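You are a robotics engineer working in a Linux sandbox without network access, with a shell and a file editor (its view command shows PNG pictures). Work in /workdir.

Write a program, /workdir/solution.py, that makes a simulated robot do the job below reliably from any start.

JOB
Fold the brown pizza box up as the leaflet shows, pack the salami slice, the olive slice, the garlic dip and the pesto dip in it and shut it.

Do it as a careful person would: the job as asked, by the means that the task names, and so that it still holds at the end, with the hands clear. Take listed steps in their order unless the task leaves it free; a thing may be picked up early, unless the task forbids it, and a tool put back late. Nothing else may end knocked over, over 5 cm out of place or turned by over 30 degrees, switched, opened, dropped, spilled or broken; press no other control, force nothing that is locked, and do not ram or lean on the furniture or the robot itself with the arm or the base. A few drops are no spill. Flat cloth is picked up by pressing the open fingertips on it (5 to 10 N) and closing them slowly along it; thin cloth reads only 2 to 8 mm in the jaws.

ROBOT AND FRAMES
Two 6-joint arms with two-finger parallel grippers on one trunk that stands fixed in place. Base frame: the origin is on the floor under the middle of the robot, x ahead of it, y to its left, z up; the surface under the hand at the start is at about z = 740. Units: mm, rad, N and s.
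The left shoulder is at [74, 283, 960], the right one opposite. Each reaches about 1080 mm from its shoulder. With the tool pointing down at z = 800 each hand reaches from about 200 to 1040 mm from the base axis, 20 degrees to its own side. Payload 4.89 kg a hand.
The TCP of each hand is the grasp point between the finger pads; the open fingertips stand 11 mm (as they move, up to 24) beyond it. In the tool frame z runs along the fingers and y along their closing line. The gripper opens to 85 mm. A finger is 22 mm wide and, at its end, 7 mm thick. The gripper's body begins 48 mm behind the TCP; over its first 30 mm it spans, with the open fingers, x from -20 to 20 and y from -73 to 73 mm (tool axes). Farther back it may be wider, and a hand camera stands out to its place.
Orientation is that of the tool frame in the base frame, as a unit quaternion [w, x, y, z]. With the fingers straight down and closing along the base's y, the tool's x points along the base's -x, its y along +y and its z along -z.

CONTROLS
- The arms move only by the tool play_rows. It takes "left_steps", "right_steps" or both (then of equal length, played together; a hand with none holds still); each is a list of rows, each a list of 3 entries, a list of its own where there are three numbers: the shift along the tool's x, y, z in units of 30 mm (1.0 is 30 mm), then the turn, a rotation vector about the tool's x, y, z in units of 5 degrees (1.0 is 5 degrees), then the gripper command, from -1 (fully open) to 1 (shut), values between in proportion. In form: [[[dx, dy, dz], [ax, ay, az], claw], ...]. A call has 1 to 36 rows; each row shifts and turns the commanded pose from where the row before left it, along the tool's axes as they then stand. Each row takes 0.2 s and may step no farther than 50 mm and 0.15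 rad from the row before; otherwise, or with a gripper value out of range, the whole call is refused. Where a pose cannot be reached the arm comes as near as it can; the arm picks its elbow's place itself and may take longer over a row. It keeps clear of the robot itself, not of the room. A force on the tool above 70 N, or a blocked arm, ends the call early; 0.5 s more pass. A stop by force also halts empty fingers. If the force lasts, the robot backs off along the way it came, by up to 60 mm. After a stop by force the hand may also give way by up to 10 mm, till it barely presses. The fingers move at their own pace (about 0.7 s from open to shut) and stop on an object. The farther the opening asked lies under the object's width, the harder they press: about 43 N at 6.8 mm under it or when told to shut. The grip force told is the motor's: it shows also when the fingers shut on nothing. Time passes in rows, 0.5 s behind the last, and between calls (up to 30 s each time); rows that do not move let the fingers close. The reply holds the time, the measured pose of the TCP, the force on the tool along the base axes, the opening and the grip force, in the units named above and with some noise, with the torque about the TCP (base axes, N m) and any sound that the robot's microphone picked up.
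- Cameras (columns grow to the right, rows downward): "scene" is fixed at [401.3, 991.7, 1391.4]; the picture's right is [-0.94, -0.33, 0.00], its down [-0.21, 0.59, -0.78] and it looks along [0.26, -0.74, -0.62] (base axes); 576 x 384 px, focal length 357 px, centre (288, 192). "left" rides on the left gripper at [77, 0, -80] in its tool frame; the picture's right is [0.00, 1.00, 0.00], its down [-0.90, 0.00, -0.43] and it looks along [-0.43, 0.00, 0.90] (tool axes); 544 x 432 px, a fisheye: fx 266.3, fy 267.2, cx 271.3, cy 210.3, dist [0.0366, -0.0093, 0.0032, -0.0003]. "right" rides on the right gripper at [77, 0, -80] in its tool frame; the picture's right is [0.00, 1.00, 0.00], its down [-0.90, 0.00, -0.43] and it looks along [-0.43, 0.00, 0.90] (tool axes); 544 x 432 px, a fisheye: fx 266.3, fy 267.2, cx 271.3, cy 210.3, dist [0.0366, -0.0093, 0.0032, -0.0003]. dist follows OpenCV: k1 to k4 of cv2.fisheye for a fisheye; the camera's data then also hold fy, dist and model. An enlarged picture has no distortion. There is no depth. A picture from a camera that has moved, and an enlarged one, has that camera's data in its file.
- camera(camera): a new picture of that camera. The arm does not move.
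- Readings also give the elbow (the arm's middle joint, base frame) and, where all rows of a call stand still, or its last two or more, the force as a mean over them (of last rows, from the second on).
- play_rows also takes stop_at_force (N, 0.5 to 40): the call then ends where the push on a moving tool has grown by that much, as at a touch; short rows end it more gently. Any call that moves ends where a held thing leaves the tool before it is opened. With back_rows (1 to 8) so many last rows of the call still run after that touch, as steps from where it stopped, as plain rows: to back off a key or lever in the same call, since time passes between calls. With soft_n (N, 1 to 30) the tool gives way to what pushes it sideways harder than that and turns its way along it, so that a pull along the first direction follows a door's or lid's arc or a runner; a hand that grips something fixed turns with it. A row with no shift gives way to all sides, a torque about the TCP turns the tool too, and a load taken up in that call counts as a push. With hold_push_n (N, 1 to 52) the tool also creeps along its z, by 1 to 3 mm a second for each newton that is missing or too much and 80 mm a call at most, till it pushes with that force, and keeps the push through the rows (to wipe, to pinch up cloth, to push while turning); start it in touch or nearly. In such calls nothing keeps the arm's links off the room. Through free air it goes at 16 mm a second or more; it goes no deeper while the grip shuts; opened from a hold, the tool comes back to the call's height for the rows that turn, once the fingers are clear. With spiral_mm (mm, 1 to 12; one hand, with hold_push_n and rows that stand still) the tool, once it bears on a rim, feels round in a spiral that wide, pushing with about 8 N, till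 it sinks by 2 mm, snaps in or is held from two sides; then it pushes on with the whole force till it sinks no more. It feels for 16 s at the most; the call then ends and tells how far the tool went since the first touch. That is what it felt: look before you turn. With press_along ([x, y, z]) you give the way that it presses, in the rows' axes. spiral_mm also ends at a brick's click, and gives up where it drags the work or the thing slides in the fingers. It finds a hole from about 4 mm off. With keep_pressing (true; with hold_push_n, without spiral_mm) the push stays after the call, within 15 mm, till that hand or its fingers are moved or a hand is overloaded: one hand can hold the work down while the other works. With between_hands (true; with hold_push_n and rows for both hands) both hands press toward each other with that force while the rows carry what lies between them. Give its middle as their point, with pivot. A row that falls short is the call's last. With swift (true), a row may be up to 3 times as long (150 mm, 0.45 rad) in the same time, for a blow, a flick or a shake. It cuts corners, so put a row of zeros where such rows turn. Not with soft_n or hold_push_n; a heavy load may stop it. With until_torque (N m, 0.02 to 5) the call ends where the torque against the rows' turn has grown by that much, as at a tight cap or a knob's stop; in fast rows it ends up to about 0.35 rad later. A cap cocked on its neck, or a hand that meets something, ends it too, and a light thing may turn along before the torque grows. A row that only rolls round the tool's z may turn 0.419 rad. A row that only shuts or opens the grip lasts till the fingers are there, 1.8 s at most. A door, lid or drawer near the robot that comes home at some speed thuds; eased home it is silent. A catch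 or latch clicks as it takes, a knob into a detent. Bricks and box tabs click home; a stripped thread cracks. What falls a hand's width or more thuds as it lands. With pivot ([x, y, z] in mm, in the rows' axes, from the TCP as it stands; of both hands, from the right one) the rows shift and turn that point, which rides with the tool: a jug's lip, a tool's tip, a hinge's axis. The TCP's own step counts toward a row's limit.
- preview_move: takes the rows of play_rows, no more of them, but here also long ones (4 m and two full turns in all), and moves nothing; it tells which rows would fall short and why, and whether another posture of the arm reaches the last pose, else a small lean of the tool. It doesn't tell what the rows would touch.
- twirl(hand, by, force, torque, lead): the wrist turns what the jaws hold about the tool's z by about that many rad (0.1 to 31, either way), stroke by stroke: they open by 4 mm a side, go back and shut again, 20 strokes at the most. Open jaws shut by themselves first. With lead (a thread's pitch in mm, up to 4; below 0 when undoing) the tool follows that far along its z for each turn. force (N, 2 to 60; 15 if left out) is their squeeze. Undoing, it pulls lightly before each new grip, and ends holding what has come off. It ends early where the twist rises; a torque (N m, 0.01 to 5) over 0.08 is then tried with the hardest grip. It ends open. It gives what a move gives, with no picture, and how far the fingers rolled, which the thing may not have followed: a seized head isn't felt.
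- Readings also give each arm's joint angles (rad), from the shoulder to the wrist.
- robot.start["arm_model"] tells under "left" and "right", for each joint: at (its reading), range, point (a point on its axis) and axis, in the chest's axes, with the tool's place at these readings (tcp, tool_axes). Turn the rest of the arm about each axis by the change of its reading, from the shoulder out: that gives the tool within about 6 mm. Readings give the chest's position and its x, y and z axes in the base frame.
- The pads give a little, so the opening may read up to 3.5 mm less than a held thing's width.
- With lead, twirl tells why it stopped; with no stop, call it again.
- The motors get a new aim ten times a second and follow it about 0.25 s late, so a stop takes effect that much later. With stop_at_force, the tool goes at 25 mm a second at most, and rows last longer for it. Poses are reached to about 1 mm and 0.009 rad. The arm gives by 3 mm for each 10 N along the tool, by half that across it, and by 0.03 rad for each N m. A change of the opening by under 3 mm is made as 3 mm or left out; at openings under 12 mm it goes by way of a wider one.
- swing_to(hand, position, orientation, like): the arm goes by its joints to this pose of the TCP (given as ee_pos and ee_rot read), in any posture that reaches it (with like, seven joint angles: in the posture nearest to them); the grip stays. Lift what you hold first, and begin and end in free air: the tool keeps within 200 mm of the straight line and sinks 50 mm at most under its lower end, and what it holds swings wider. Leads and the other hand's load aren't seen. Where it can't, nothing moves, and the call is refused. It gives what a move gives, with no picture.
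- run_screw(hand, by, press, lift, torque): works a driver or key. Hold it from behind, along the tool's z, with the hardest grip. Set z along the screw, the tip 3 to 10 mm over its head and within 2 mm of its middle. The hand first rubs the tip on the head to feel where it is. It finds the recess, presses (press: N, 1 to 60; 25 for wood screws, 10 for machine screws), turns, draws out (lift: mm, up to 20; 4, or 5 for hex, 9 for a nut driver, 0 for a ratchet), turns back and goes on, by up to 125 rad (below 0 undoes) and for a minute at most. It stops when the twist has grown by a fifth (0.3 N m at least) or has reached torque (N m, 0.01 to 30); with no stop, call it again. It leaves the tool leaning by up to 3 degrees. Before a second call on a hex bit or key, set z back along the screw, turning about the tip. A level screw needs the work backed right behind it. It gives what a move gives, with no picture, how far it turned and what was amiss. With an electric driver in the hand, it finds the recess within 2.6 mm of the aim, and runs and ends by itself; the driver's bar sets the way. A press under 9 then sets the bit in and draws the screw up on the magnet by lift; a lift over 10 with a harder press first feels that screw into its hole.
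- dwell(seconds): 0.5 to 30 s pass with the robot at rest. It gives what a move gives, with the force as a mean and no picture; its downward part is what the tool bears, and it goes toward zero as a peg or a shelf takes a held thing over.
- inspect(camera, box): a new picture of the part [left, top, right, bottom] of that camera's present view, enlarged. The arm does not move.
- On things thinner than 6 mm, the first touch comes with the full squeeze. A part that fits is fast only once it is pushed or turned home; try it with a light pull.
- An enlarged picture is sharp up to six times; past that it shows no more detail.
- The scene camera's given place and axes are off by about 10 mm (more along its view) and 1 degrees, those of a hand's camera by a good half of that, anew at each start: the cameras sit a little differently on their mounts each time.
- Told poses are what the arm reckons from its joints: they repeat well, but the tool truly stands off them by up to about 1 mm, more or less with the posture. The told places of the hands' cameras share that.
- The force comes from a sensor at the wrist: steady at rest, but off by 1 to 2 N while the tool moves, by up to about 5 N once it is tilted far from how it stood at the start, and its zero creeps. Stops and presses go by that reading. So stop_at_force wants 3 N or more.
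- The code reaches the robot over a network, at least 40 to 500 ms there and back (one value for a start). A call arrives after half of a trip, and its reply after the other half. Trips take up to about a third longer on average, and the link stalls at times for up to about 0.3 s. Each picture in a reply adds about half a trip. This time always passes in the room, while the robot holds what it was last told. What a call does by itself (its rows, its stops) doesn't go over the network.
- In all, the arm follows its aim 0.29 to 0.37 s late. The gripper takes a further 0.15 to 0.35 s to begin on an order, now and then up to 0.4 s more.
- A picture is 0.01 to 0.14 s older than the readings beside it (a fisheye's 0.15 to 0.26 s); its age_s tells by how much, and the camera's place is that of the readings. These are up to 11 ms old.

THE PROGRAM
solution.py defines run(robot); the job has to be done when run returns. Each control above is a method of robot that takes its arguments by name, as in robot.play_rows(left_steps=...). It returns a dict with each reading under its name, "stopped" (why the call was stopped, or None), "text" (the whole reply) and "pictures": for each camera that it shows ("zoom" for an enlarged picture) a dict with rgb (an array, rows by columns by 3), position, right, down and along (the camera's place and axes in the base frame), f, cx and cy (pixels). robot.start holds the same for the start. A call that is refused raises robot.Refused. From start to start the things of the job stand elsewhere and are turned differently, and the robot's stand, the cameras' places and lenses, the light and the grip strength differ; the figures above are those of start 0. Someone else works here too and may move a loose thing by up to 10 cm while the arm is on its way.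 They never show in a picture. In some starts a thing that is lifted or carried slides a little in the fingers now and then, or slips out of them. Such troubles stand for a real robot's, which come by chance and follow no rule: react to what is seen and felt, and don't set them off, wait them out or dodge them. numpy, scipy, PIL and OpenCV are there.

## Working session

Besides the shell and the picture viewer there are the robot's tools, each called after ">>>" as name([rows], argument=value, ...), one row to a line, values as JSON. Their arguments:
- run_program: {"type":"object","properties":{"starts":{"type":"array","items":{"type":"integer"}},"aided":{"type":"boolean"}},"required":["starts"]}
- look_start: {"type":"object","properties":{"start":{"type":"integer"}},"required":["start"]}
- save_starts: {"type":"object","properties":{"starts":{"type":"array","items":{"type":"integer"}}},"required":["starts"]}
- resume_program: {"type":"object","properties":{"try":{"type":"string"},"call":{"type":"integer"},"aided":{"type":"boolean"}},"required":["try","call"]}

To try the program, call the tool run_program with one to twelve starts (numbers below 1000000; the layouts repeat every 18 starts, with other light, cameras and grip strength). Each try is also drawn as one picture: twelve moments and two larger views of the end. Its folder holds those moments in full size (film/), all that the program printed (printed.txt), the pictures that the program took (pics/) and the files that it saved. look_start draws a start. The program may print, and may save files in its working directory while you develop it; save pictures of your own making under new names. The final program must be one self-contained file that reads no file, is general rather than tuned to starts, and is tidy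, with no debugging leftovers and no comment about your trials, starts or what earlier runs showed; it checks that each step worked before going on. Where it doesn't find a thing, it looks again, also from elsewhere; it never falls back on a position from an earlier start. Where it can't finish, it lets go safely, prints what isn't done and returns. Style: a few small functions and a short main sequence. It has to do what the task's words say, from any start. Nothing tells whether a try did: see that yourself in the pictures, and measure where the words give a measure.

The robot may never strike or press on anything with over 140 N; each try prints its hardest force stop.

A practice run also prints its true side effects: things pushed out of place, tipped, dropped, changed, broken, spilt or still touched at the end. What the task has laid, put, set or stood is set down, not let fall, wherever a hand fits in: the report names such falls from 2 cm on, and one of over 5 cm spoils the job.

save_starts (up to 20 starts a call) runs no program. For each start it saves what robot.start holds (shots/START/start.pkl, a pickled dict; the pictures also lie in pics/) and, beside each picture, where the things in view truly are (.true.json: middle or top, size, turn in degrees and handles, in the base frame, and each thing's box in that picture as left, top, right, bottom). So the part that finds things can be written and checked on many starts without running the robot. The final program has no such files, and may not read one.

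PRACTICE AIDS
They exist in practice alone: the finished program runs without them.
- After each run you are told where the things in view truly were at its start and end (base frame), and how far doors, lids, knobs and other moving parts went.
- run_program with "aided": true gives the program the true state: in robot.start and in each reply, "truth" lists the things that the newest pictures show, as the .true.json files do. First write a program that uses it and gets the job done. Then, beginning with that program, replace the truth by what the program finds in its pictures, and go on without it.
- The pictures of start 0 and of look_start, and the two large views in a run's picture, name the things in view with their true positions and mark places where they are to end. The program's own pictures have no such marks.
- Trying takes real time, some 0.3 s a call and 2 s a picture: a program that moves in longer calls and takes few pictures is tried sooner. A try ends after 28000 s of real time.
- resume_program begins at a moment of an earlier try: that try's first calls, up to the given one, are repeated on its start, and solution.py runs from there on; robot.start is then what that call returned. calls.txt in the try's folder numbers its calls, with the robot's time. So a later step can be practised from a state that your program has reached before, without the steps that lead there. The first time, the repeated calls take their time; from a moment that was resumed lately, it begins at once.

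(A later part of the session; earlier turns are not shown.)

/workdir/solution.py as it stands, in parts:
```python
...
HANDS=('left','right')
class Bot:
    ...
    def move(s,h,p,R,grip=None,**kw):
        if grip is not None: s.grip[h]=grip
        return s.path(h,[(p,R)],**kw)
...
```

```bash
mkdir -p /workdir/src && cd /workdir/src && cat > a_base.py <<'E'
"""Folds the pizza box as its leaflet shows, packs the slices and the dips into it and shuts it.

Lengths are in mm and angles in degrees. Most poses are given in the box's frame: its origin is on
the table under the middle of the base, X points away from the robot, Y toward the lid and Z up.
A pose is (TCP, tool axes, opening of the jaws).
"""
import re

import cv2
import numpy as np
from scipy.optimize import least_squares
from scipy.spatial.transform import Rotation

LEFT, RIGHT = HANDS = 'left', 'right'
NEAR, FAR = FRONT, BACK = -1, 1
TABLE_Z = 740.
OPEN = 85.
DOWN = np.diag([-1., 1., -1.])


class Unfinished(Exception):
    """A step has not worked and cannot be put right."""


# ---------------------------------------------------------------- geometry

def vec(*values):
    return np.array(values, float)


def sin(angle):
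    return np.sin(np.radians(angle))


def cos(angle):
    return np.cos(np.radians(angle))


def rot(axis, angle):
    return Rotation.from_euler(axis, angle, degrees=True).as_matrix()


def tool_axes(x, z):
    return np.column_stack([x, np.cross(z, x), z])


def tip_length(opening):
    """How far the fingertips stand beyond the TCP."""
    return np.sqrt(57 ** 2 - (opening / 2 - 5.2) ** 2) - 32.3


def tips_at(point, axes, opening, finger=0):
    """The pose that puts the middle between the fingertips, or one finger's inner edge, at a point."""
    return point - axes @ vec(0, finger * opening / 2, tip_length(opening)), axes, opening


def moved(pose, x=0, y=0, z=0):
    return pose[0] + vec(x, y, z), pose[1], pose[2]


def drawn_back(pose, distance):
    return pose[0] - pose[1][:, 2] * distance, pose[1], pose[2]


def jaws(pose, opening):
    return pose[0], pose[1], opening


# ---------------------------------------------------------------- the arms

class Bot:
    """The robot, with the poses that its hands were last sent to and what is known of the box."""

    def __init__(self, robot):
        self.robot, self.last = robot, robot.start
        self.place = np.zeros(3)                        # x, y and yaw of the box
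        self.folds = {}                                 # angles of the panels that are not flat
        self.mount = {hand: np.zeros(6) for hand in HANDS}
        self.aim = {hand: self.reading(hand) for hand in HANDS}
        self.gap = {hand: min(OPEN, self.opening(hand)) for hand in HANDS}

    def opening(self, hand):
        return self.last[hand + '_opening']

    def reading(self, hand):
        w, x, y, z = self.last[hand + '_ee_rot']
        return vec(*self.last[hand + '_ee_pos']), Rotation.from_quat([x, y, z, w]).as_matrix()

    def frame(self):
        return vec(*self.place[:2], TABLE_Z), rot('z', self.place[2])

    def to_base(self, pose):
        origin, axes = self.frame()
        return origin + axes @ pose[0], axes @ pose[1], pose[2]

    def to_box(self, pose):
        origin, axes = self.frame()
        return axes.T @ (pose[0] - origin), axes.T @ pose[1], pose[2]

    def pose(self, hand):
        return self.to_box((*self.aim[hand], self.gap[hand]))

    def force(self, hand):
        return self.frame()[1].T @ vec(*self.last[hand + '_contact_force'])

    def rows(self, hand, poses, step, turn):
        """Cuts a path into rows; each comes with the pose, in the base frame, at which it ends."""
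        (p0, r0), w0, rows = self.aim[hand], self.gap[hand], []
        for p1, r1, w1 in map(self.to_base, poses):
            twist = Rotation.from_matrix(r0.T @ r1).as_rotvec()
            n = int(np.ceil(max(1, np.linalg.norm(p1 - p0) / step, np.linalg.norm(twist) / turn)))
            axes = [r0 @ Rotation.from_rotvec(twist * i / n).as_matrix() for i in range(n + 1)]
            for i in range(1, n + 1):
                gap = float(np.clip(w0 + (w1 - w0) * i / n, 0, OPEN))
                row = [(axes[i - 1].T @ (p1 - p0) / n / 30).tolist(),
                       (np.degrees(twist) / n / 5).tolist(), 1 - 2 * gap / OPEN]
                rows.append((row, (p0 + (p1 - p0) * i / n, axes[i], gap)))
            p0, r0, w0 = p1, r1, w1
        return rows

    def play(self, rows, **options):
        """Plays one call of rows for each hand in rows; returns how many were left out by a stop."""
        self.last = self.robot.play_rows(
            **{hand + '_steps': [row for row, _ in rows[hand]] for hand in rows}, **options)
        text, left_out = self.last['text'], 0
        stop = re.search(r'stopped in row (\d+)', text)
        for hand, steps in rows.items():
            left_out = max(0, len(steps) - int(stop[1]) + 1) if stop else 0
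            p, axes, self.gap[hand] = steps[-max(1, left_out)][1]
            self.aim[hand] = self.reading(hand) if 'out of reach' in text else (p, axes)
        if self.last['stopped']:
            self.aim = {hand: self.reading(hand) for hand in HANDS}
            if 'passed its limit' in text or 'blocked' in text:
                raise Unfinished('an arm ran into something')
        return left_out

    def path(self, hand, poses, step=40, turn=.13, **options):
        """Moves a hand through poses. Card that springs off the fingers does not end the move."""
        rows = self.rows(hand, poses, step, turn)
        for first in range(0, len(rows), 36):
            call = rows[first:first + 36]
            left_out = self.play({hand: call}, **options)
            if 'held thing left' in self.last['text']:
                rest = rows[first + len(call) - max(1, left_out):]
                return self.path(hand, [self.to_box(pose) for _, pose in rest], 48, .148, **options)
            if self.last['stopped']:
                return

    def go(self, hand, *poses):
        """Moves a hand through free air and goes on from where it has truly arrived."""
        self.path(hand, poses)
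        (p, axes), (aim_p, aim_axes) = self.reading(hand), self.aim[hand]
        if np.linalg.norm(p - aim_p) > 12:
            raise Unfinished(f'the {hand} hand does not reach far enough')
        askew = Rotation.from_matrix(aim_axes.T @ axes).magnitude() > .01
        self.aim[hand] = p, axes if askew else aim_axes

    def touch(self, hand, depth, force):
        """Lowers a hand until it touches; returns whether it did."""
        self.path(hand, [moved(self.pose(hand), z=-depth)], stop_at_force=force)
        return bool(self.last['stopped'])

    def stay(self, hand, rows, opening=None, **options):
        pose = self.pose(hand)
        self.path(hand, [pose if opening is None else jaws(pose, opening)] * rows, **options)

    def dwell(self, seconds):
        self.last = self.robot.dwell(seconds=seconds)

    def rise(self, hand, height):
        """Takes a hand straight up, off whatever it presses on."""
        self.aim[hand] = self.reading(hand)
        pose = self.pose(hand)
        self.go(hand, moved(pose, z=max(20, height - pose[0][2])))


def toward(hand):
    return 1 if hand == LEFT else -1


def park(bot, hand):
    bot.rise(hand, 170)
    bot.go(hand, (vec(-80, 230 * toward(hand), 200), *bot.pose(hand)[1:]))


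def hold(bot, hand, y, opening):
    """Pins the base to the table with two spread fingertips, leaning away from the other hand."""
    axes = rot('x', -25 * toward(hand)) @ rot('z', -90 * toward(hand)) @ DOWN
    pose = tips_at(vec(0, y, 3), axes, opening)
    bot.go(hand, moved(pose, z=100), moved(pose, z=9))
    if not bot.touch(hand, 20, 5):
        raise Unfinished('the base is not where it was seen')
    bot.stay(hand, 5, hold_push_n=45, keep_pressing=True, press_along=(axes.T @ vec(0, 0, -1)).tolist())

E
cat > c_steps.py <<'E'

# ---------------------------------------------------------------- placing the blank

def drag(bot, goal):
    """Slides the flat blank toward a place with one fingertip of each hand."""
    poses = {LEFT: tips_at(vec(-30, 200, 3), rot('z', -90) @ DOWN, 0),
             RIGHT: tips_at(vec(-60, -130, 3), rot('z', 10) @ rot('y', -25) @ DOWN, 0)}
    for hand in HANDS:
        bot.go(hand, moved(poses[hand], z=80), moved(poses[hand], z=10))
        bot.touch(hand, 20, 4)
    rows = {}
    for hand in HANDS:
        way = carried(bot, moved(bot.pose(hand), z=-4), goal, np.r_[0, 0, np.linspace(0, 1, 14), 1])
        rows[hand] = bot.rows(hand, way + [moved(way[-1], z=z) for z in (10, 40, 80, 120)], 50, .15)
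    bot.play(rows)
    bot.place = goal.copy()


def carried(bot, pose, goal, shares):
    """The poses of a hand that rides on the box while the box goes to the goal."""
    shift, turn = rot('z', -bot.place[2]) @ vec(*(goal - bot.place)[:2], 0), goal[2] - bot.place[2]
    return [(rot('z', turn * s) @ pose[0] + shift * s, rot('z', turn * s) @ pose[1], pose[2]) for s in shares]


def place_blank(bot):
    """Brings the blank square to the table's edge, where both hands reach all round it."""
    edge, limit = survey(bot)
    goal = vec(edge + 105, max(limit + 238, 140), 0)
    for _ in range(5):
        miss = np.abs(goal - bot.place)
        if miss[:2].max() < 5 and miss[2] < 1.5:
            return
        drag(bot, vec(goal[0], max(goal[1], bot.place[1]), 0) if miss[2] > 8 else goal)
        find_blank(bot)
    raise Unfinished('the blank could not be brought within reach')


# ---------------------------------------------------------------- folding the tray

def under_edge(bot, hand, pose_at):
    """Sets an open finger on the table beside a flat edge; returns the fingertip's height there."""
    pose = pose_at(0)
    bot.go(hand, moved(pose, z=80), moved(pose, z=7))
    bot.touch(hand, 9, 3)
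    return bot.pose(hand)[0][2] - pose[0][2] - 1.5


def fold_side(bot, side):
    """Pushes on the edge of a side until it rises, and bends it over until the crease has set."""
    axes = rot('y', 4 * side) @ rot('z', -90) @ DOWN

    def at(angle, radius, z=0):
        return tips_at(vec(side * (91.5 + radius * cos(angle)), 15, radius * sin(angle) + z), axes, OPEN, side)

    floor = under_edge(bot, LEFT, lambda z: at(0, 53, z))
    angles = 3, 7, 12, 18, 25, 32, *range(40, 141, 10), 147
    bot.path(LEFT, [at(0, radius, floor) for radius in (49, 46, 43, 42.5)]
             + [at(a, np.interp(a, [30, 60, 90], [42.5, 42, 40])) for a in angles])
    bot.dwell(12)
    bot.path(LEFT, [at(a, 41) for a in (130, 110, 90, 70)] + [at(70, 41, 60)])


def fold_ear(bot, hand, side, end):
    """Sweeps an ear of a standing side inward with the shut fingers."""
    axes = rot('x', 35 if (side, end) == (FAR, FRONT) else 0) @ DOWN

    def at(angle):
        outward, along = vec(side * cos(angle), end * sin(angle), 0), vec(-side * sin(angle), end * cos(angle), 0)
        thickness = np.abs(outward @ axes[:, :2]) @ [11, 7] + 1.5
        return tips_at(vec(side * 92.5, end * 93.3, 10) + 42 * along + thickness * outward, axes, 0)

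    bot.go(hand, moved(at(-22), z=65))
    bot.path(hand, [at(a) for a in (-22, *range(-10, 141, 10), 142)])
    bot.dwell(12)
    bot.path(hand, [at(a) for a in range(127, 55, -15)] + [moved(at(60), z=70)])


def outer_tip(y, z, tilt, opening=OPEN, end=FRONT):
    """The pose with the tip of the finger that is nearer that end of the blank at (y, z)."""
    return tips_at(vec(0, y, z), rot('x', -end * tilt) @ DOWN, opening, end)


def astride(z, opening):
    """The pose with one finger on either side of the front wall."""
    return tips_at(vec(0, -93, z), DOWN, opening)


def fold_front(bot):
    """Stands the front wall up, rolls the inner wall over the ears and pinches its tabs home."""
    def lifting(angle):
        radius = 104 - np.interp(angle, [3, 8, 17, 25], [5.5, 4.5, 4, 6])
        tilt = np.interp(angle, [1.5, 5, 12, 20], [4, 12, 30, 45])
        return outer_tip(-96.5 - radius * cos(angle), radius * sin(angle) - .5, tilt)

    def standing(angle):
        radius = np.interp(angle, [40, 90], [46, 38])
        y = -96.5 - radius * cos(angle) - np.interp(angle, [40, 90], [0, 2])
        return outer_tip(y, radius * sin(angle), np.interp(angle, [30, 90], [4, 30]))

    floor = under_edge(bot, RIGHT, lambda z: outer_tip(-206, z, 4))
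    bot.path(RIGHT, [outer_tip(y, floor, 4) for y in (-201, -198, -195.5, -195)]
             + [lifting(a) for a in (1.5, 3, 5, 8, 11, 14, 17, 20, 22.5)]
             + [outer_tip(*p) for p in ((-185, 40.5, 45), (-180, 42, 45), (-174, 43, 45), (-166, 43, 38),
                                        (-156, 43, 28), (-144, 43, 18), (-130, 40, 10))], turn=.07)
    bot.path(RIGHT, [outer_tip(-146, 35, 6), outer_tip(-153, 20, 4)]
             + [outer_tip(y, floor, 4) for y in (-153, -147, -143.5, -142.5)], step=10)
    bot.path(RIGHT, [standing(a) for a in (3, 7, 12, 18, 25, 32, 40, 50, 60, 70, 80, 90)]
             + [outer_tip(-99, 37, 66)])
    for z, tilt, opening in (37, 64, 45), (36, 45, 37), (36, 27, 31), (35, 4, 27), (26, 0, 24), (13, 0, 23):
        bot.path(RIGHT, [outer_tip(-99, z, tilt, opening)], step=2.5, turn=.05)
    bot.path(RIGHT, [outer_tip(-99, 17, 0, 13)], step=1.2)
    bot.path(RIGHT, [astride(17, 3)] * 4)
    note(bot, 'pinch', bot.opening(RIGHT))
    bot.path(RIGHT, [astride(17, 40)] * 4 + [astride(75, 40)])


def seat_front(bot):
    """Presses on the top of the front wall so that its tabs sit in their slots; returns its height."""
    pose = tips_at(vec(0, -90, 60), rot('x', 5) @ rot('z', -90) @ DOWN, 0)
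    bot.go(RIGHT, moved(pose, z=20), pose)
    bot.touch(RIGHT, 15, 4)
    bot.stay(RIGHT, 10, hold_push_n=45)
    height = 60 + bot.to_box((*bot.reading(RIGHT), 0))[0][2] - pose[0][2]
    note(bot, 'seat', height)
    bot.rise(RIGHT, 120)
    return height


def turn_tray(bot, goal):
    """Takes the tray by its front wall and slides it to the goal."""
    bot.go(RIGHT, astride(80, 36))
    bot.path(RIGHT, [astride(28, opening) for opening in (36, 25, 15, 3, 3, 3)])
    note(bot, 'wall', bot.opening(RIGHT))
    way = carried(bot, bot.pose(RIGHT), goal, np.linspace(0, 1, 9))
    bot.path(RIGHT, way + [jaws(way[-1], 36)] * 4 + [jaws(moved(way[-1], z=70), 36)])
    bot.place = goal.copy()


# ---------------------------------------------------------------- folding the lid

def raise_lid(bot):
    """Lifts the lid by the flap's edge, so that it and the back wall rise as one plate."""
    def at(angle):
        radius = 273.5 - np.interp(angle, [1, 4, 8, 14, 30], [2.5, 3, 4, 12, 22])
        tilt = np.interp(angle, [.5, 2, 5, 8, 30, 98], [4, 12, 30, 45, 45, -3])
        return outer_tip(96.5 + radius * cos(angle) + 1.5 * sin(angle), radius * sin(angle) - .5, tilt, end=BACK)

    floor = under_edge(bot, LEFT, lambda z: outer_tip(375.5, z, 4, end=BACK))
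    bot.path(LEFT, [outer_tip(y, floor, 4, end=BACK) for y in (370.5, 367.5)]
             + [at(a) for a in (.5, 1, 2, 3.5, 5, 6.5, 8, 11, 14)], turn=.07)
    bot.path(LEFT, [at(a) for a in range(20, 99, 6)])
    bot.dwell(12)
    bot.path(LEFT, [at(a) for a in (90, 80, 70, 60, 50, 44)]
             + [outer_tip(327, 222, 35, end=BACK), outer_tip(330, 330, 20, end=BACK)])


def lid_axes(angle):
    """The directions up the raised lid and out of its inner face."""
    return vec(0, cos(angle), sin(angle)), vec(0, -sin(angle), cos(angle))


def fold_wing(bot, side):
    """Turns a wing up between the fingers, then pinches it against the lid until the crease has set."""
    def at(lid, angle, reach, opening, slant):
        up, inward = lid_axes(lid)
        out = vec(side, 0, 0) * cos(angle) + inward * sin(angle)
        axes = tool_axes(side * (up * sin(slant) - out * cos(slant)), -up * cos(slant) - out * sin(slant))
        return tips_at(vec(side * 87, 96.5, 1.5) + 195.5 * up + reach * out, axes, opening)

    def fork(angle, opening=0):
        return at(40, angle, 30, opening, 25)

    def pinch(angle, wider=0, out=0):
        half = (180 - angle) / 2
        return at(43, -half, 10 + out - 27 * cos(half), 54 * sin(half) + 3 / cos(half) + wider, 30)

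    bot.go(LEFT, (vec(0, 380, 290), rot('x', -45) @ rot('z', -90) @ DOWN, 70),
           drawn_back(fork(0, 70), 90), drawn_back(fork(0, 70), 45))
    bot.path(LEFT, [fork(0, opening) for opening in (70, 55, 40, 25, 10, 0, 0, 0)])
    note(bot, 'fork', bot.opening(LEFT))
    bot.path(LEFT, [fork(a) for a in np.r_[5:121:7.5, 125]])
    bot.dwell(6)
    bot.path(LEFT, [fork(a) for a in np.r_[118:65:-7.5]] + [fork(68, 30)] * 3 + [drawn_back(fork(68, 30), 55)])
    bot.path(LEFT, [drawn_back(pinch(67, 16, 40), 55), pinch(67, 16, 40)])
    bot.path(LEFT, [pinch(67, 12, 6), pinch(67)], step=6)
    bot.path(LEFT, [pinch(a) for a in np.r_[75:121:7.5, 127:163:7, [163] * 4]])
    bot.dwell(12)
    bot.path(LEFT, [pinch(a) for a in range(153, 85, -12)] + [pinch(90, 12, 35), drawn_back(pinch(90, 12, 35), 60)])


def fold_flap(bot):
    """Turns the flap up between the fingers until the crease has set."""
    up, inward = lid_axes(40)

    def fork(angle, opening=0):
        out, near = up * cos(angle) + inward * sin(angle), vec(NEAR, 0, 0)
        axes = tool_axes(near * cos(35) - out * sin(35), -out * cos(35) - near * sin(35))
        return tips_at(vec(0, 96.5, 1.5) + 233 * up + 17 * out, axes, opening)

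    bot.go(LEFT, drawn_back(fork(0, 70), 110), drawn_back(fork(0, 70), 50))
    bot.path(LEFT, [fork(0, opening) for opening in (70, 55, 40, 25, 10, 0, 0, 0)])
    note(bot, 'fork', bot.opening(LEFT))
    bot.path(LEFT, [fork(a) for a in np.r_[5:113:7, 113]])
    bot.dwell(10)
    bot.path(LEFT, [fork(a) for a in np.r_[106:64:-7]] + [fork(65, 30)] * 3 + [drawn_back(fork(65, 30), 70)])


# ---------------------------------------------------------------- packing

def within_reach(pose):
    """Whether the right arm gets to a pose in the base frame with its elbow still a little bent."""
    return np.linalg.norm((pose[0] - 255 * pose[1][:, 2])[:2] - [60, -420]) < 905


def grasp(food, foot, heading, lean):
    """The pose in which the right hand holds a thing that stands on the point foot."""
    axes = rot('z', heading) @ rot('y', -lean) @ DOWN
    beyond = (food.grip_z - food.tip_z) / cos(lean)
    return tips_at(foot + vec(0, 0, food.grip_z) + axes[:, 2] * beyond, axes, food.width)


def plan_grasp(bot, food, foot, yaw):
    """A heading and a lean of the hand that serve both to take a thing and to set it down."""
    bearing = np.degrees(np.arctan2(foot[1] + 420, foot[0] - 60))
    headings = [bearing] if food.round else sorted(((yaw + k - bearing + 180) % 360 - 180 + bearing for k in (0, 180)),
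                                                    key=lambda heading: abs(heading - bearing))
    for lean in 15, 20, 24, 28:
        for heading in headings:
            if (within_reach(grasp(food, foot, heading, lean))
                    and within_reach(bot.to_base(grasp(food, vec(*food.place, 3), 0, lean)))):
                return heading, lean
    return None


def pull_closer(bot, food, foot, yaw):
    """Hooks two fingertips behind a slice that lies too far out and draws it sideways toward the robot."""
    heading = (yaw + 180) % 180 - 90
    axes, out = rot('z', heading) @ rot('y', -28) @ DOWN, vec(cos(heading), sin(heading), 0)

    def at(distance, z):
        return bot.to_box(tips_at(foot + out * (distance + 10) + vec(0, 0, z + 5), axes, 40))

    bot.go(RIGHT, at(42, 70), at(42, 30))
    bot.path(RIGHT, [at(42, 4), at(-50, 4), at(-38, 4)], step=10)
    bot.go(RIGHT, at(-38, 80))


def pack_one(bot, food):
    """Takes one thing from the board and sets it down at its place in the box."""
    foot, yaw = find_food(bot, food)
    plan = plan_grasp(bot, food, foot, yaw)
    if plan is None:
        pull_closer(bot, food, foot, yaw)
        foot, yaw = find_food(bot, food)
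        plan = plan_grasp(bot, food, foot, yaw)
    heading, lean = plan
    pose = jaws(bot.to_box(grasp(food, foot, heading, lean)), food.width + 16)
    bot.go(RIGHT, moved(pose, z=110), moved(pose, z=70))
    extra_look(bot, RIGHT, 'hover')
    bot.go(RIGHT, moved(pose, z=30))
    bot.path(RIGHT, [pose, pose] + [jaws(pose, food.width + 4)] * 3 + [jaws(pose, food.squeeze)] * 4)
    note(bot, 'grip', bot.opening(RIGHT), bot.last['right_grasp_force'])
    pose = jaws(pose, food.squeeze)
    bot.path(RIGHT, [moved(pose, z=15), moved(pose, z=52)], step=15)
    extra_look(bot, RIGHT, 'lifted')
    pose = jaws(grasp(food, vec(*food.place, 3), 0, lean), food.squeeze)
    bot.path(RIGHT, [moved(pose, z=59)], step=25)
    note(bot, 'carried', bot.opening(RIGHT), bot.last['right_grasp_force'])
    extra_look(bot, RIGHT, 'over')
    extra_look(bot, LEFT, 'watch')
    bot.path(RIGHT, [moved(pose, z=6)], step=20)
    bot.touch(RIGHT, 7, 3)
    bot.stay(RIGHT, 4, food.width + 7)
    bot.rise(RIGHT, 130)


def pack(bot):
    bot.go(LEFT, (vec(35, 250, 330), rot('x', -25) @ DOWN, OPEN))
    order = FOODS
    foot, yaw = find_food(bot, FOODS[0])
    if plan_grasp(bot, FOODS[0], foot, yaw) is None:
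        order = FOODS[1], FOODS[0], *FOODS[2:]
    for food in order:
        pack_one(bot, food)
        bot.go(RIGHT, (vec(0, -30, 170), rot('y', -15) @ DOWN, OPEN))
        extra_look(bot, RIGHT, 'packed')


# ---------------------------------------------------------------- shutting

def pressing(point, normal, tilt=62, opening=50):
    """The pose with the left hand's inner finger on the outer face of card through a point (y, z)."""
    across, back = vec(cos(tilt), -sin(tilt)), vec(sin(tilt), cos(tilt))
    depth = min((a * across + b * back) @ normal for a, b in ((0, 0), (-6.5, 0), (-13, 6.5)))
    return tips_at(vec(0, *(point + normal * (1.5 - depth))), rot('x', -tilt) @ DOWN, opening, -1)


def behind_lid(angle, distance):
    """Pushes on the lid while it is still in line with the back wall."""
    return pressing(vec(96.5, 1.5) + distance * vec(cos(angle), sin(angle)), vec(sin(angle), -cos(angle)))


def on_lid(slope, distance=36, tilt=62, opening=50):
    """Pushes on the lid while it stands open by slope on the upright back wall."""
    point = vec(96.5, 51.5) + distance * vec(-cos(slope), sin(slope))
    return pressing(point, vec(sin(slope), cos(slope)), tilt, opening)


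def on_lid_and_wall(slope):
    """Pushes on the lid with one finger while the other keeps the back wall upright."""
    tilt, opening = min(62, slope + 17), np.interp(slope, [16, 45], [66, 50])
    for distance in np.arange(34, 80, .25):
        pose = on_lid(slope, distance, tilt, opening)
        if (pose[0] + pose[1] @ vec(0, opening / 2, tip_length(opening)))[1] <= 98:
            break
    return pose


def fence(y, z):
    """The pose with the flanks of the right hand's fingertips at (y, z), facing the front wall."""
    axes = rot('x', 30) @ rot('z', 90) @ DOWN
    return tips_at(vec(0, y, z) + 11 * axes[:, 0], axes, 50)


def tucking(slope, flap, radius=28, wider=0):
    """The pose with the right hand's fingers on lid and flap, bending the flap in to that angle."""
    half, axes = (180 - flap) / 2, rot('x', flap / 2 - slope) @ DOWN
    crease = vec(0, 96.5 - 183 * cos(slope), 51.5 + 183 * sin(slope))
    opening = 2 * (radius * sin(half) + 1.5 * cos(half)) + wider
    return tips_at(crease + axes[:, 2] * (radius * cos(half) - 1.5 * sin(half)), axes, opening)


def shut_lid(bot):
    """The left hand swings the lid over while the right one braces the box and then tucks the flap in."""
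    bot.go(RIGHT, fence(-125, 120), fence(-110, 30))
    bot.path(RIGHT, [fence(-94, 30)], step=4)
    start = behind_lid(26, 215)
    bot.go(LEFT, (vec(0, 400, 300), *start[1:]), drawn_back(start, 60))
    bot.path(LEFT, [behind_lid(a, np.interp(a, [50, 88], [215, 88])) for a in np.arange(26, 89, 3.1)]
             + [on_lid(slope) for slope in range(88, 47, -4)])
    bot.path(LEFT, [on_lid_and_wall(slope) for slope in range(45, 23, -3)])
    extra_look(bot, RIGHT, 'v24')
    bot.path(RIGHT, [fence(-150, 110), drawn_back(tucking(24, 65, wider=14), 70)])
    extra_look(bot, RIGHT, 'v24b')
    bot.path(RIGHT, [drawn_back(tucking(24, 65, wider=14), 10), tucking(22, 65)], step=6)
    bot.path(RIGHT, [tucking(22, flap) for flap in (70, 75, 80, 85, 90, 95, 100, 105, 108, 108, 108)]
             + [tucking(slope, 108) for slope in (20, 18, 16, 14, 12, 10.5, 10.5, 10.5)]
             + [tucking(9, 100, 25), tucking(7, 92, 20), tucking(5, 88, 14)])
    axes = rot('x', 20) @ DOWN
    bot.path(RIGHT, [moved(bot.pose(RIGHT), z=25), tips_at(vec(0, -55, 85), axes, 0)])
    bot.path(RIGHT, [tips_at(vec(0, -55, 54), axes, 0)], step=4)
    note(bot, 'pressed')
    bot.path(LEFT, [moved(bot.pose(LEFT), y=30, z=40), moved(bot.pose(LEFT), y=90, z=190)])
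    bot.path(RIGHT, [moved(bot.pose(RIGHT), y=-30, z=100)])


# ---------------------------------------------------------------- the job

def fold_tray(bot):
    calibrate(bot)
    park(bot, LEFT)
    hold(bot, RIGHT, -35, 30)
    look(bot, LEFT)
    for side in NEAR, FAR:
        fold_side(bot, side)
        look(bot, LEFT, f'side{side}')
    park(bot, LEFT)
    park(bot, RIGHT)
    hold(bot, LEFT, 50, 50)
    look(bot, RIGHT)
    for side in NEAR, FAR:
        fold_ear(bot, RIGHT, side, FRONT)
        look(bot, RIGHT, f'ear{side}')
    fold_front(bot)
    look(bot, RIGHT, 'front')
    seat_front(bot)
    look(bot, RIGHT, 'seated')
    bot.rise(LEFT, 170)
    look(bot, LEFT)


def fold_lid(bot):
    x, y, _ = bot.place
    turn_tray(bot, vec(x, y - 45, np.interp(x, [605, 755], [0, 20])))
    look(bot, LEFT)
    hold(bot, RIGHT, -35, 50)
    look(bot, LEFT)
    for side in NEAR, FAR:
        fold_ear(bot, LEFT, side, BACK)
        look(bot, LEFT, f'bear{side}')
    raise_lid(bot)
    look(bot, LEFT, 'raised', True)
    for side in NEAR, FAR:
        fold_wing(bot, side)
        look(bot, LEFT, f'wing{side}', True)
    fold_flap(bot)
    look(bot, LEFT, 'flap', True)
    bot.rise(RIGHT, 170)


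def run(robot):
    bot = Bot(robot)
    try:
        place_blank(bot)
        fold_tray(bot)
        fold_lid(bot)
        pack(bot)
        park(bot, RIGHT)
        look(bot, LEFT, 'full', True)
        shut_lid(bot)
        park(bot, RIGHT)
        bot.dwell(10)
        look(bot, LEFT, 'shut', True)
    except Unfinished as reason:
        print('Not done:', reason)
E
cat > b_truth.py <<'E'

import pickle, collections
Food = collections.namedtuple('Food', 'name width squeeze grip_z tip_z round place')
FOODS = (Food('salami slice', 50, 45.5, 9, 4.5, False, (-27, -35)), Food('olive slice', 50, 45.5, 9, 4.5, False, (-27, 38)),
         Food('garlic dip', 44, 39, 24, 12, True, (53, -35)), Food('pesto dip', 44, 39, 24, 12, True, (53, 38)))
SH={'left side':'LS','right side':'RS','left front ear':'LFE','right front ear':'RFE','left back ear':'LBE','right back ear':'RBE','front wall':'FW','wall top':'WT','inner wall':'IW','back wall':'BW','lid':'LID','left lid wing':'LW','right lid wing':'RW','lid flap':'FL'}
NCALL=[0]; SEEN={}; SHOTS=[]
def log(*a):
    with open('log.txt','a') as f: print(NCALL[0],*a,file=f)
def fmt(v): return '('+' '.join(f'{x:.1f}' for x in v)+')'
def note(bot,*a): log('NOTE',*[round(x,1) if isinstance(x,float) else x for x in a])
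_play=Bot.play
def play(self,rows,**o):
    import sys
    NCALL[0]+=1
    try: return _play(self,rows,**o)
    finally:
        f=sys._getframe(1)
        while f.f_code.co_name in ('path','go','touch','stay','rise','under_edge'): f=f.f_back
        h=list(rows)[0]; L=self.last
        e=' '.join(l for l in L['text'].split('\n') if not l.startswith(('time','left_','right_','chest','left joints','right joints')))
        if 'by as much as was asked' in e: e='TOUCH'
        m=self.to_box((*self.reading(h),0))[0]
        log(f.f_code.co_name,h[0],fmt(m),'d',fmt(m-self.pose(h)[0]),'F',fmt(self.force(h)),'op',self.opening(h),'|',fmt(self.force(LEFT if h==RIGHT else RIGHT)),e[:220])
Bot.play=play
_dwell=Bot.dwell
def dwell(self,s):
    NCALL[0]+=1; _dwell(self,s); log('dwell',fmt(self.force(LEFT)),fmt(self.force(RIGHT)))
Bot.dwell=dwell
def shot(bot,cam,tag):
    NCALL[0]+=1; r=bot.robot.camera(camera=cam)
    T={t['name'].replace('brown pizza box','').strip():t for t in r.get('truth',[])}
    SEEN.update(T)
    SHOTS.append(dict(n=NCALL[0],cam=cam,tag=tag,truth=T,place=bot.place.copy(),tcp={h:bot.reading(h) for h in HANDS},op={h:bot.opening(h) for h in HANDS}))
    pickle.dump(SHOTS,open('shots.pkl','wb'))
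    log('T',tag,' '.join(sorted(f"{SH[n]}={t['now']:.0f}" for n,t in T.items() if n in SH and abs(t['now'])>1.5)))
    return T
def true_place(bot,T):
    if '' not in T: log('no box in truth'); return
    M={'':(0,0),'front wall':(0,-96.5),'back wall':(0,96.5),'left side':(-91.5,-0.5),'right side':(91.5,-0.5)}
    yaw=T['']['yaw']
    if abs(T.get('back wall',{'now':9})['now'])<3: M['lid']=(0,146.5); M['lid flap']=(0,329.5)
    A=np.array([M[k] for k in M if k in T],float); P=np.array([T[k].get('pivot',T[k].get('centre'))[:2] for k in M if k in T])
    if len(A)>2:
        a=(A-A.mean(0))@[1,1j]; p=(P-P.mean(0))@[1,1j]; yaw=np.degrees(np.angle((p*a.conj()).sum()))
    bot.place=vec(*(P.mean(0)-rot('z',yaw)[:2,:2]@A.mean(0)),yaw); log('   at',fmt(bot.place))
def extra_look(bot,hand,tag): shot(bot,hand,tag)
def look(bot,hand,tag='',high=False):
    bot.rise(hand,130) if bot.pose(hand)[0][2]<100 else None
    if high: p=vec(35,110,300)
    else: p=vec(10,150,220) if hand==LEFT else vec(10,-140,200)
    q=bot.pose(hand)
    way=[(vec(*q[0][:2],max(q[0][2],p[2]-30)),q[1],q[2])] if high else []
    bot.go(hand,*way,(p,DOWN,OPEN)); true_place(bot,shot(bot,hand,tag))
def find_blank(bot):
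    bot.go(LEFT,(vec(-10,90,260),rot('z',-bot.place[2])@DOWN,OPEN)); true_place(bot,shot(bot,LEFT,'blank'))
LAY=[(662,275,500),(809,128,650),(755,115,600),(716,199,550),(730,234,550),(804,150,650),(700,134,550),(743,178,600),(774,219,600),(826,96,650),(634,182,500),(745,134,600),(814,304,650),(695,210,550),(681,118,550),(813,68,650),(747,289,550),(636,145,500)]
def survey(bot):
    T={t['name'].replace('brown pizza box','').strip():t for t in bot.robot.start['truth']}; SEEN.update(T)
    true_place(bot,T); edge=min(LAY,key=lambda l:np.hypot(*(bot.place[:2]-l[:2])))[2]
    find_blank(bot)
    s,o=[vec(*SEEN[k]['centre'][:2]) for k in ('salami slice','olive slice')]
    u=(o-s)/np.linalg.norm(o-s); v=vec(-u[1],u[0]); c=s+u*93
    P=np.array([c+u*a+v*b for a in np.linspace(-135,135,28) for b in np.linspace(-62,62,13)])
    lim=P[np.abs(P[:,0]-edge-105)<125][:,1]; lim=lim.max() if len(lim) else -200
    log('edge',edge,'limit',lim)
    return edge,lim
def calibrate(bot):
    for hand,y,rolls in ((LEFT,110,(90,0,-90)),(RIGHT,-110,(-90,0,90))):
        park(bot,LEFT if hand==RIGHT else RIGHT)
        for r in rolls:
            bot.go(hand,(vec(0,y,220),rot('z',r)@DOWN,OPEN)); true_place(bot,shot(bot,hand,f'cal{r}'))
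def find_food(bot,food):
    s,o=[vec(*SEEN[k]['centre'][:2]) for k in ('salami slice','pesto dip')]
    if not hasattr(bot,'board'): bot.board=(s+o)/2
    bot.go(RIGHT,bot.to_box((vec(*(bot.board-[10,0]),TABLE_Z+190),rot('y',-12)@DOWN,OPEN)))
    T=shot(bot,RIGHT,'food'); t=T[food.name]
    log('food',t['centre'],t['yaw'],t['tilt'])
    return vec(*t['centre'][:2],t['foot_top_z'][0]),t['yaw']
E
cd /workdir; cat src/a_base.py src/b_truth.py src/c_steps.py > solution.py; python3 -c "import solution"
```

```text
(no output)
```

>>> run_program(starts=[12,0], aided=true)

```text
start 12: the program ran to its end; ended at 264 s after 105 calls; force stops 0; side effects: pizza box is still touched; picture: runs/042_start12/film.png
truly, at the start (base frame, mm): brown pizza box middle [814.0, 304.0, 741.0], turned 33.0 degrees; salami slice middle [791.0, -80.0, 760.0], turned -78.0 degrees; brown pizza box inside top [813.0, 306.0, 743.0], turned 33.0 degrees; olive slice middle [871.0, -64.0, 760.0], turned -78.0 degrees; garlic dip middle [946.0, -13.0, 763.0], turned -78.0 degrees; pesto dip middle [999.0, -74.0, 763.0], turned -78.0 degrees; brown pizza box left lid wing middle [593.0, 449.0, 741.0], turned to 0.0 degrees (shut 90.0, open 0.0); bristle head middle [678.0, -325.0, 759.0], turned -90.0 degrees; soap valve middle [748.0, -255.0, 752.0], turned -90.0 degrees; brown pizza box left back ear middle [651.0, 343.0, 741.0], turned to 0.0 degrees (shut 90.0, open 0.0); pump spring middle [778.0, -325.0, 753.0], turned -90.0 degrees; brown pizza box lid middle [685.0, 504.0, 741.0], turned to -0.0 degrees (shut 90.0, open 0.0); brown pizza box back wall middle [748.0, 407.0, 741.0], turned to -0.0 degrees (shut 90.0, open 0.0); pump piston middle [848.0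, -280.0, 754.0], turned -90.0 degrees; brown pizza box left side middle [716.0, 241.0, 741.0], turned to 0.0 degrees (shut 90.0, open 0.0); brown pizza box lid flap middle [624.0, 598.0, 741.0], turned to 0.0 degrees (shut 90.0, open 0.0)
truly, at the end (base frame, mm): brown pizza box middle [762.0, 242.0, 741.0], turned 0.0 degrees; salami slice middle [791.0, -80.0, 760.0], turned -78.0 degrees; brown pizza box inside top [762.0, 243.0, 743.0], turned 0.0 degrees; olive slice middle [871.0, -64.0, 760.0], turned -78.0 degrees; garlic dip middle [946.0, -13.0, 763.0], turned -78.0 degrees; pesto dip middle [999.0, -74.0, 763.0], turned -78.0 degrees; brown pizza box wall top middle [762.0, 148.0, 792.0], turned to 89.2 degrees (shut 90.0, open 0.0); brown pizza box inner wall middle [762.0, 152.0, 767.0], turned to 90.0 degrees (shut 90.0, open 0.0); brown pizza box back wall middle [763.0, 364.0, 742.0], turned to 0.5 degrees (shut 90.0, open 0.0); brown pizza box front wall middle [762.0, 145.0, 767.0], turned to 89.4 degrees (shut 90.0, open 0.0); brown pizza box left front ear middle [700.0, 149.0, 767.0], turned to 89.6 degrees (shut 90.0, open 0.0); brown pizza box right front ear middle [825.0, 148.0, 767.0], turned to 89.6 degrees (shut 90.0, open 0.0); brown pizza box left side middle [671.0, 242.0, 767.0], turned to 89.2 degrees (shut 90.0, open 0.0); brown pizza box right side middle [854.0, 242.0, 767.0], turned to 89.2 degrees (shut 90.0, open 0.0); brown pizza box left back ear middle [671.0, 363.0, 766.0], turned to -0.5 degrees (shut 90.0, open 0.0); brown pizza box right back ear middle [855.0, 363.0, 766.0], turned to -0.6 degrees (shut 90.0, open 0.0)
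truly, parts that move: brown pizza box left lid wing turns from 90 (shut) to 0 (open) degrees: 0 at the start, 0 to 0.4 on the way, 0.4 at the end; brown pizza box left back ear turns from 90 (shut) to 0 (open) degrees: 0 at the start, -8 to 0 on the way, -0.5 at the end; brown pizza box lid turns from 90 (shut) to 0 (open) degrees: -0 at the start, -0.4 to -0 on the way, -0.4 at the end; brown pizza box back wall turns from 90 (shut) to 0 (open) degrees: -0 at the start, -0 to 0.5 on the way, 0.5 at the end; brown pizza box left side turns from 90 (shut) to 0 (open) degrees: 0 at the start, 0 to 138.4 on the way, 89.2 at the end; brown pizza box lid flap turns from 90 (shut) to 0 (open) degrees: 0 at the start, 0 to 0.1 on the way, 0.1 at the end; brown pizza box right back ear turns from 90 (shut) to 0 (open) degrees: 0 at the start, -7.2 to 0.1 on the way, -0.6 at the end; brown pizza box right side turns from 90 (shut) to 0 (open) degrees: 0 at the start, 0 to 138 on the way, 89.2 at the end
Not done: the right hand does not reach far enough

start 0: the program ran to its end; ended at 247 s after 97 calls; force stops 0; side effects: pizza box is still touched; picture: runs/042_start0/film.png
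truly, at the start (base frame, mm): brown pizza box middle [662.0, 275.0, 741.0], turned 18.0 degrees; salami slice middle [921.0, -108.0, 760.0], turned 73.0 degrees; brown pizza box inside top [662.0, 276.0, 743.0], turned 18.0 degrees; olive slice middle [843.0, -83.0, 760.0], turned 73.0 degrees; garlic dip middle [753.0, -92.0, 763.0], turned 73.0 degrees; pesto dip middle [736.0, -13.0, 763.0], turned 73.0 degrees; pump piston middle [698.0, -280.0, 754.0], turned -90.0 degrees; pump spring middle [628.0, -325.0, 753.0], turned -90.0 degrees; soap valve middle [598.0, -255.0, 752.0], turned -90.0 degrees; brown pizza box left back ear middle [515.0, 355.0, 741.0], turned to 0.0 degrees (shut 90.0, open 0.0); brown pizza box back wall middle [625.0, 391.0, 741.0], turned to -0.0 degrees (shut 90.0, open 0.0); brown pizza box left side middle [551.0, 239.0, 741.0], turned to 0.0 degrees (shut 90.0, open 0.0); leaflet middle [887.0, -440.0, 873.0], turned -90.0 degrees; brown pizza box left lid wing middle [487.0, 473.0, 741.0], turned to 0.0 degrees (shut 90.0, open 0.0); bristle head middle [528.0, -325.0, 759.0], turned -90.0 degrees; brown pizza box lid middle [590.0, 502.0, 741.0], turned to 0.0 degrees (shut 90.0, open 0.0)
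truly, at the end (base frame, mm): brown pizza box middle [613.0, 264.0, 741.0], turned 1.0 degrees; salami slice middle [921.0, -108.0, 760.0], turned 73.0 degrees; brown pizza box inside top [613.0, 266.0, 743.0], turned 1.0 degrees; olive slice middle [843.0, -83.0, 760.0], turned 73.0 degrees; garlic dip middle [753.0, -92.0, 763.0], turned 73.0 degrees; pesto dip middle [736.0, -13.0, 763.0], turned 73.0 degrees; brown pizza box wall top middle [614.0, 171.0, 792.0], turned to 89.3 degrees (shut 90.0, open 0.0); brown pizza box back wall middle [611.0, 386.0, 742.0], turned to 0.5 degrees (shut 90.0, open 0.0); brown pizza box inner wall middle [614.0, 175.0, 767.0], turned to 89.9 degrees (shut 90.0, open 0.0); brown pizza box front wall middle [614.0, 167.0, 767.0], turned to 89.4 degrees (shut 90.0, open 0.0); brown pizza box left front ear middle [551.0, 170.0, 767.0], turned to 89.6 degrees (shut 90.0, open 0.0); brown pizza box right front ear middle [676.0, 172.0, 767.0], turned to 89.6 degrees (shut 90.0, open 0.0); brown pizza box left side middle [521.0, 263.0, 767.0], turned to 89.2 degrees (shut 90.0, open 0.0); brown pizza box left back ear middle [519.0, 384.0, 766.0], turned to -0.3 degrees (shut 90.0, open 0.0); brown pizza box right side middle [704.0, 266.0, 767.0], turned to 89.2 degrees (shut 90.0, open 0.0); brown pizza box right back ear middle [703.0, 387.0, 766.0], turned to -0.7 degrees (shut 90.0, open 0.0)
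truly, parts that move: brown pizza box left back ear turns from 90 (shut) to 0 (open) degrees: 0 at the start, -12.3 to 0 on the way, -0.3 at the end; brown pizza box back wall turns from 90 (shut) to 0 (open) degrees: -0 at the start, -0 to 0.5 on the way, 0.5 at the end; brown pizza box left side turns from 90 (shut) to 0 (open) degrees: 0 at the start, 0 to 140.5 on the way, 89.2 at the end; brown pizza box left lid wing turns from 90 (shut) to 0 (open) degrees: 0 at the start, 0 to 0.2 on the way, 0.2 at the end; brown pizza box lid turns from 90 (shut) to 0 (open) degrees: 0 at the start, -0.4 to 0 on the way, -0.4 at the end; brown pizza box right back ear turns from 90 (shut) to 0 (open) degrees: 0 at the start, -6 to 0.1 on the way, -0.7 at the end; brown pizza box right side turns from 90 (shut) to 0 (open) degrees: 0 at the start, 0 to 137.5 on the way, 89.2 at the end; brown pizza box right lid wing turns from 90 (shut) to 0 (open) degrees: 0 at the start, 0 to 0.1 on the way, 0.1 at the end
Not done: the right hand does not reach far enough
```

```bash
cd /workdir; ls runs/042_start12; tail -32 runs/042_start12/log.txt | cut -c1-260; grep -E "NOTE|reach| T " runs/042_start0/log.txt | cut -c1-260 | tail -12
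```

```text
calls.txt
film
film.png
log.txt
pics
printed.txt
shots.pkl
solution.py
78 fold_ear r (56.3 -82.6 29.6) d (0.5 0.1 -0.4) F (0.5 -0.1 0.4) op 0.0 | (-4.6 -2.4 44.2) 
79 dwell (-4.0 -2.3 44.2) (0.3 0.0 0.2)
80 fold_ear r (62.1 -138.6 99.8) d (0.0 0.1 -0.2) F (1.3 0.7 -0.5) op 0.0 | (-2.4 -3.6 43.9) 
81 look r (10.3 -139.6 200.5) d (0.3 0.4 0.5) F (0.8 0.1 0.5) op 85.2 | (-4.0 -3.5 44.1) 
82 T ear1 LFE=84 LS=81 RFE=83 RS=79
82    at (761.2 241.4 0.0)
83 fold_front r (-0.4 -164.1 20.5) d (-0.4 0.2 -0.2) F (1.0 -0.2 1.0) op 85.2 | (-4.5 -2.7 44.7) 
84 fold_front r (-0.3 -164.3 14.0) d (0.0 0.0 0.0) F (0.6 0.6 1.5) op 85.2 | (-4.3 -2.3 44.3) TOUCH
85 fold_front r (0.8 -92.0 58.2) d (0.8 -2.0 0.2) F (3.1 -4.1 0.9) op 85.2 | (-3.3 -1.7 44.1) 
86 fold_front r (0.8 -105.3 15.0) d (0.8 -4.5 2.5) F (-0.7 -12.5 6.7) op 85.6 | (-3.2 -0.6 43.6) 
87 fold_front r (-0.0 -93.0 79.7) d (-0.0 -1.4 -0.5) F (3.5 -2.1 -0.9) op 85.2 | (-4.3 0.4 44.2) 
88 fold_front r (-0.5 -109.6 66.9) d (-0.5 -0.7 0.0) F (1.2 -1.4 1.5) op 45.1 | (-3.6 0.3 43.8) 
89 fold_front r (0.5 -103.3 70.1) d (0.5 -1.0 4.7) F (1.4 0.1 7.9) op 37.9 | (-3.4 -0.1 43.2) 
90 fold_front r (0.7 -96.1 67.2) d (0.7 -0.1 3.0) F (2.4 0.1 5.0) op 31.2 | (-3.7 -0.6 44.0) 
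91 fold_front r (0.4 -87.6 66.1) d (0.4 -0.4 6.1) F (-0.0 -2.0 10.5) op 27.1 | (-3.6 -0.1 43.4) 
92 fold_front r (-0.0 -86.2 55.7) d (0.0 0.0 0.0) F (1.6 0.6 1.6) op 25.6 | (-3.8 -0.3 43.9) stopped in row 4 (right hand): the held thing left the tool; the commanded pose is now the measured one
93 fold_front r (-0.0 -86.2 53.5) d (0.0 0.0 0.0) F (0.6 -0.1 1.9) op 24.0 | (-4.1 -0.1 44.2) stopped in row 1 (right hand): the held thing left the tool; the commanded pose is now the measured one
94 fold_front r (0.1 -86.3 53.1) d (0.1 0.7 2.8) F (-1.1 0.8 6.9) op 24.0 | (-3.3 -0.2 43.5) 
95 fold_front r (0.1 -86.1 39.2) d (0.1 1.4 1.8) F (1.0 2.4 4.2) op 23.6 | (-3.7 -0.4 44.0) 
96 fold_front r (0.3 -89.5 40.2) d (0.3 3.0 -1.5) F (3.1 8.0 -2.2) op 17.2 | (-3.9 -0.8 44.3) 
97 fold_front r (0.2 -92.9 40.6) d (0.2 0.1 -1.0) F (2.0 0.4 1.1) op 9.2 | (-4.0 -0.8 43.8) 
97 NOTE pinch 9.2
98 fold_front r (-0.1 -92.8 97.3) d (-0.1 0.2 -0.4) F (0.3 0.4 0.2) op 40.0 | (-3.3 -1.0 44.0) 
99 look r (0.1 -92.7 129.6) d (0.2 0.1 -0.4) F (0.6 0.2 0.2) op 40.0 | (-3.5 -0.9 43.8) 
100 look r (10.5 -139.6 200.0) d (0.5 0.4 0.0) F (0.6 0.1 0.5) op 85.2 | (-3.5 -0.2 43.8) 
101 T front FW=90 IW=102 LFE=90 LS=89 RFE=90 RS=89 WT=77
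101    at (762.2 241.8 -0.1)
102 seat_front r (-1.0 -92.9 84.2) d (-1.0 -0.8 -0.2) F (0.9 0.4 0.8) op 0.0 | (-4.0 -1.3 44.5) 
103 seat_front r (-0.7 -92.6 77.8) d (0.0 0.0 0.0) F (0.9 -0.3 1.7) op 0.0 | (-3.5 -0.9 44.2) TOUCH
104 seat_front r (-0.8 -91.0 76.5) d (-0.1 1.6 -1.3) F (-9.1 -8.9 44.4) op 0.0 | (-2.2 -0.5 43.6) 
104 NOTE seat 52.1
105 seat_front r (-0.5 -91.0 94.2) d (0.3 0.0 -25.8) F (1.1 0.0 -0.1) op 0.0 | (-4.0 -1.3 45.8) 
28 T cal-90 
30 T cal0 
32 T cal90 
39 T  
46 T side-1 LS=84
53 T side1 LS=84 RS=82
63 T  LS=84 RS=82
69 T ear-1 LFE=86 LS=84 RS=82
75 T ear1 LFE=86 LS=84 RFE=82 RS=79
89 NOTE pinch 9.2
93 T front FW=90 IW=101 LFE=90 LS=89 RFE=90 RS=89 WT=78
96 NOTE seat 52.0
```

```bash
cd /workdir; python3 - <<'E'
s=open('src/a_base.py').read()
old=s[s.index("        self.aim[hand] = self.reading(hand)\n        pose = self.pose(hand)\n        self.go("):s.index("def toward")]
new='''        self.path(hand, [moved(self.pose(hand), z=40)])
        self.aim[hand] = self.reading(hand)[0], self.aim[hand][1]
        pose = self.pose(hand)
        self.go(hand, moved(pose, z=max(0, height - pose[0][2])))


'''
open('src/a_base.py','w').write(s.replace(old,new))
E
cat src/a_base.py src/b_truth.py src/c_steps.py > solution.py; python3 -c "import solution"
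```

```text
(no output)
```

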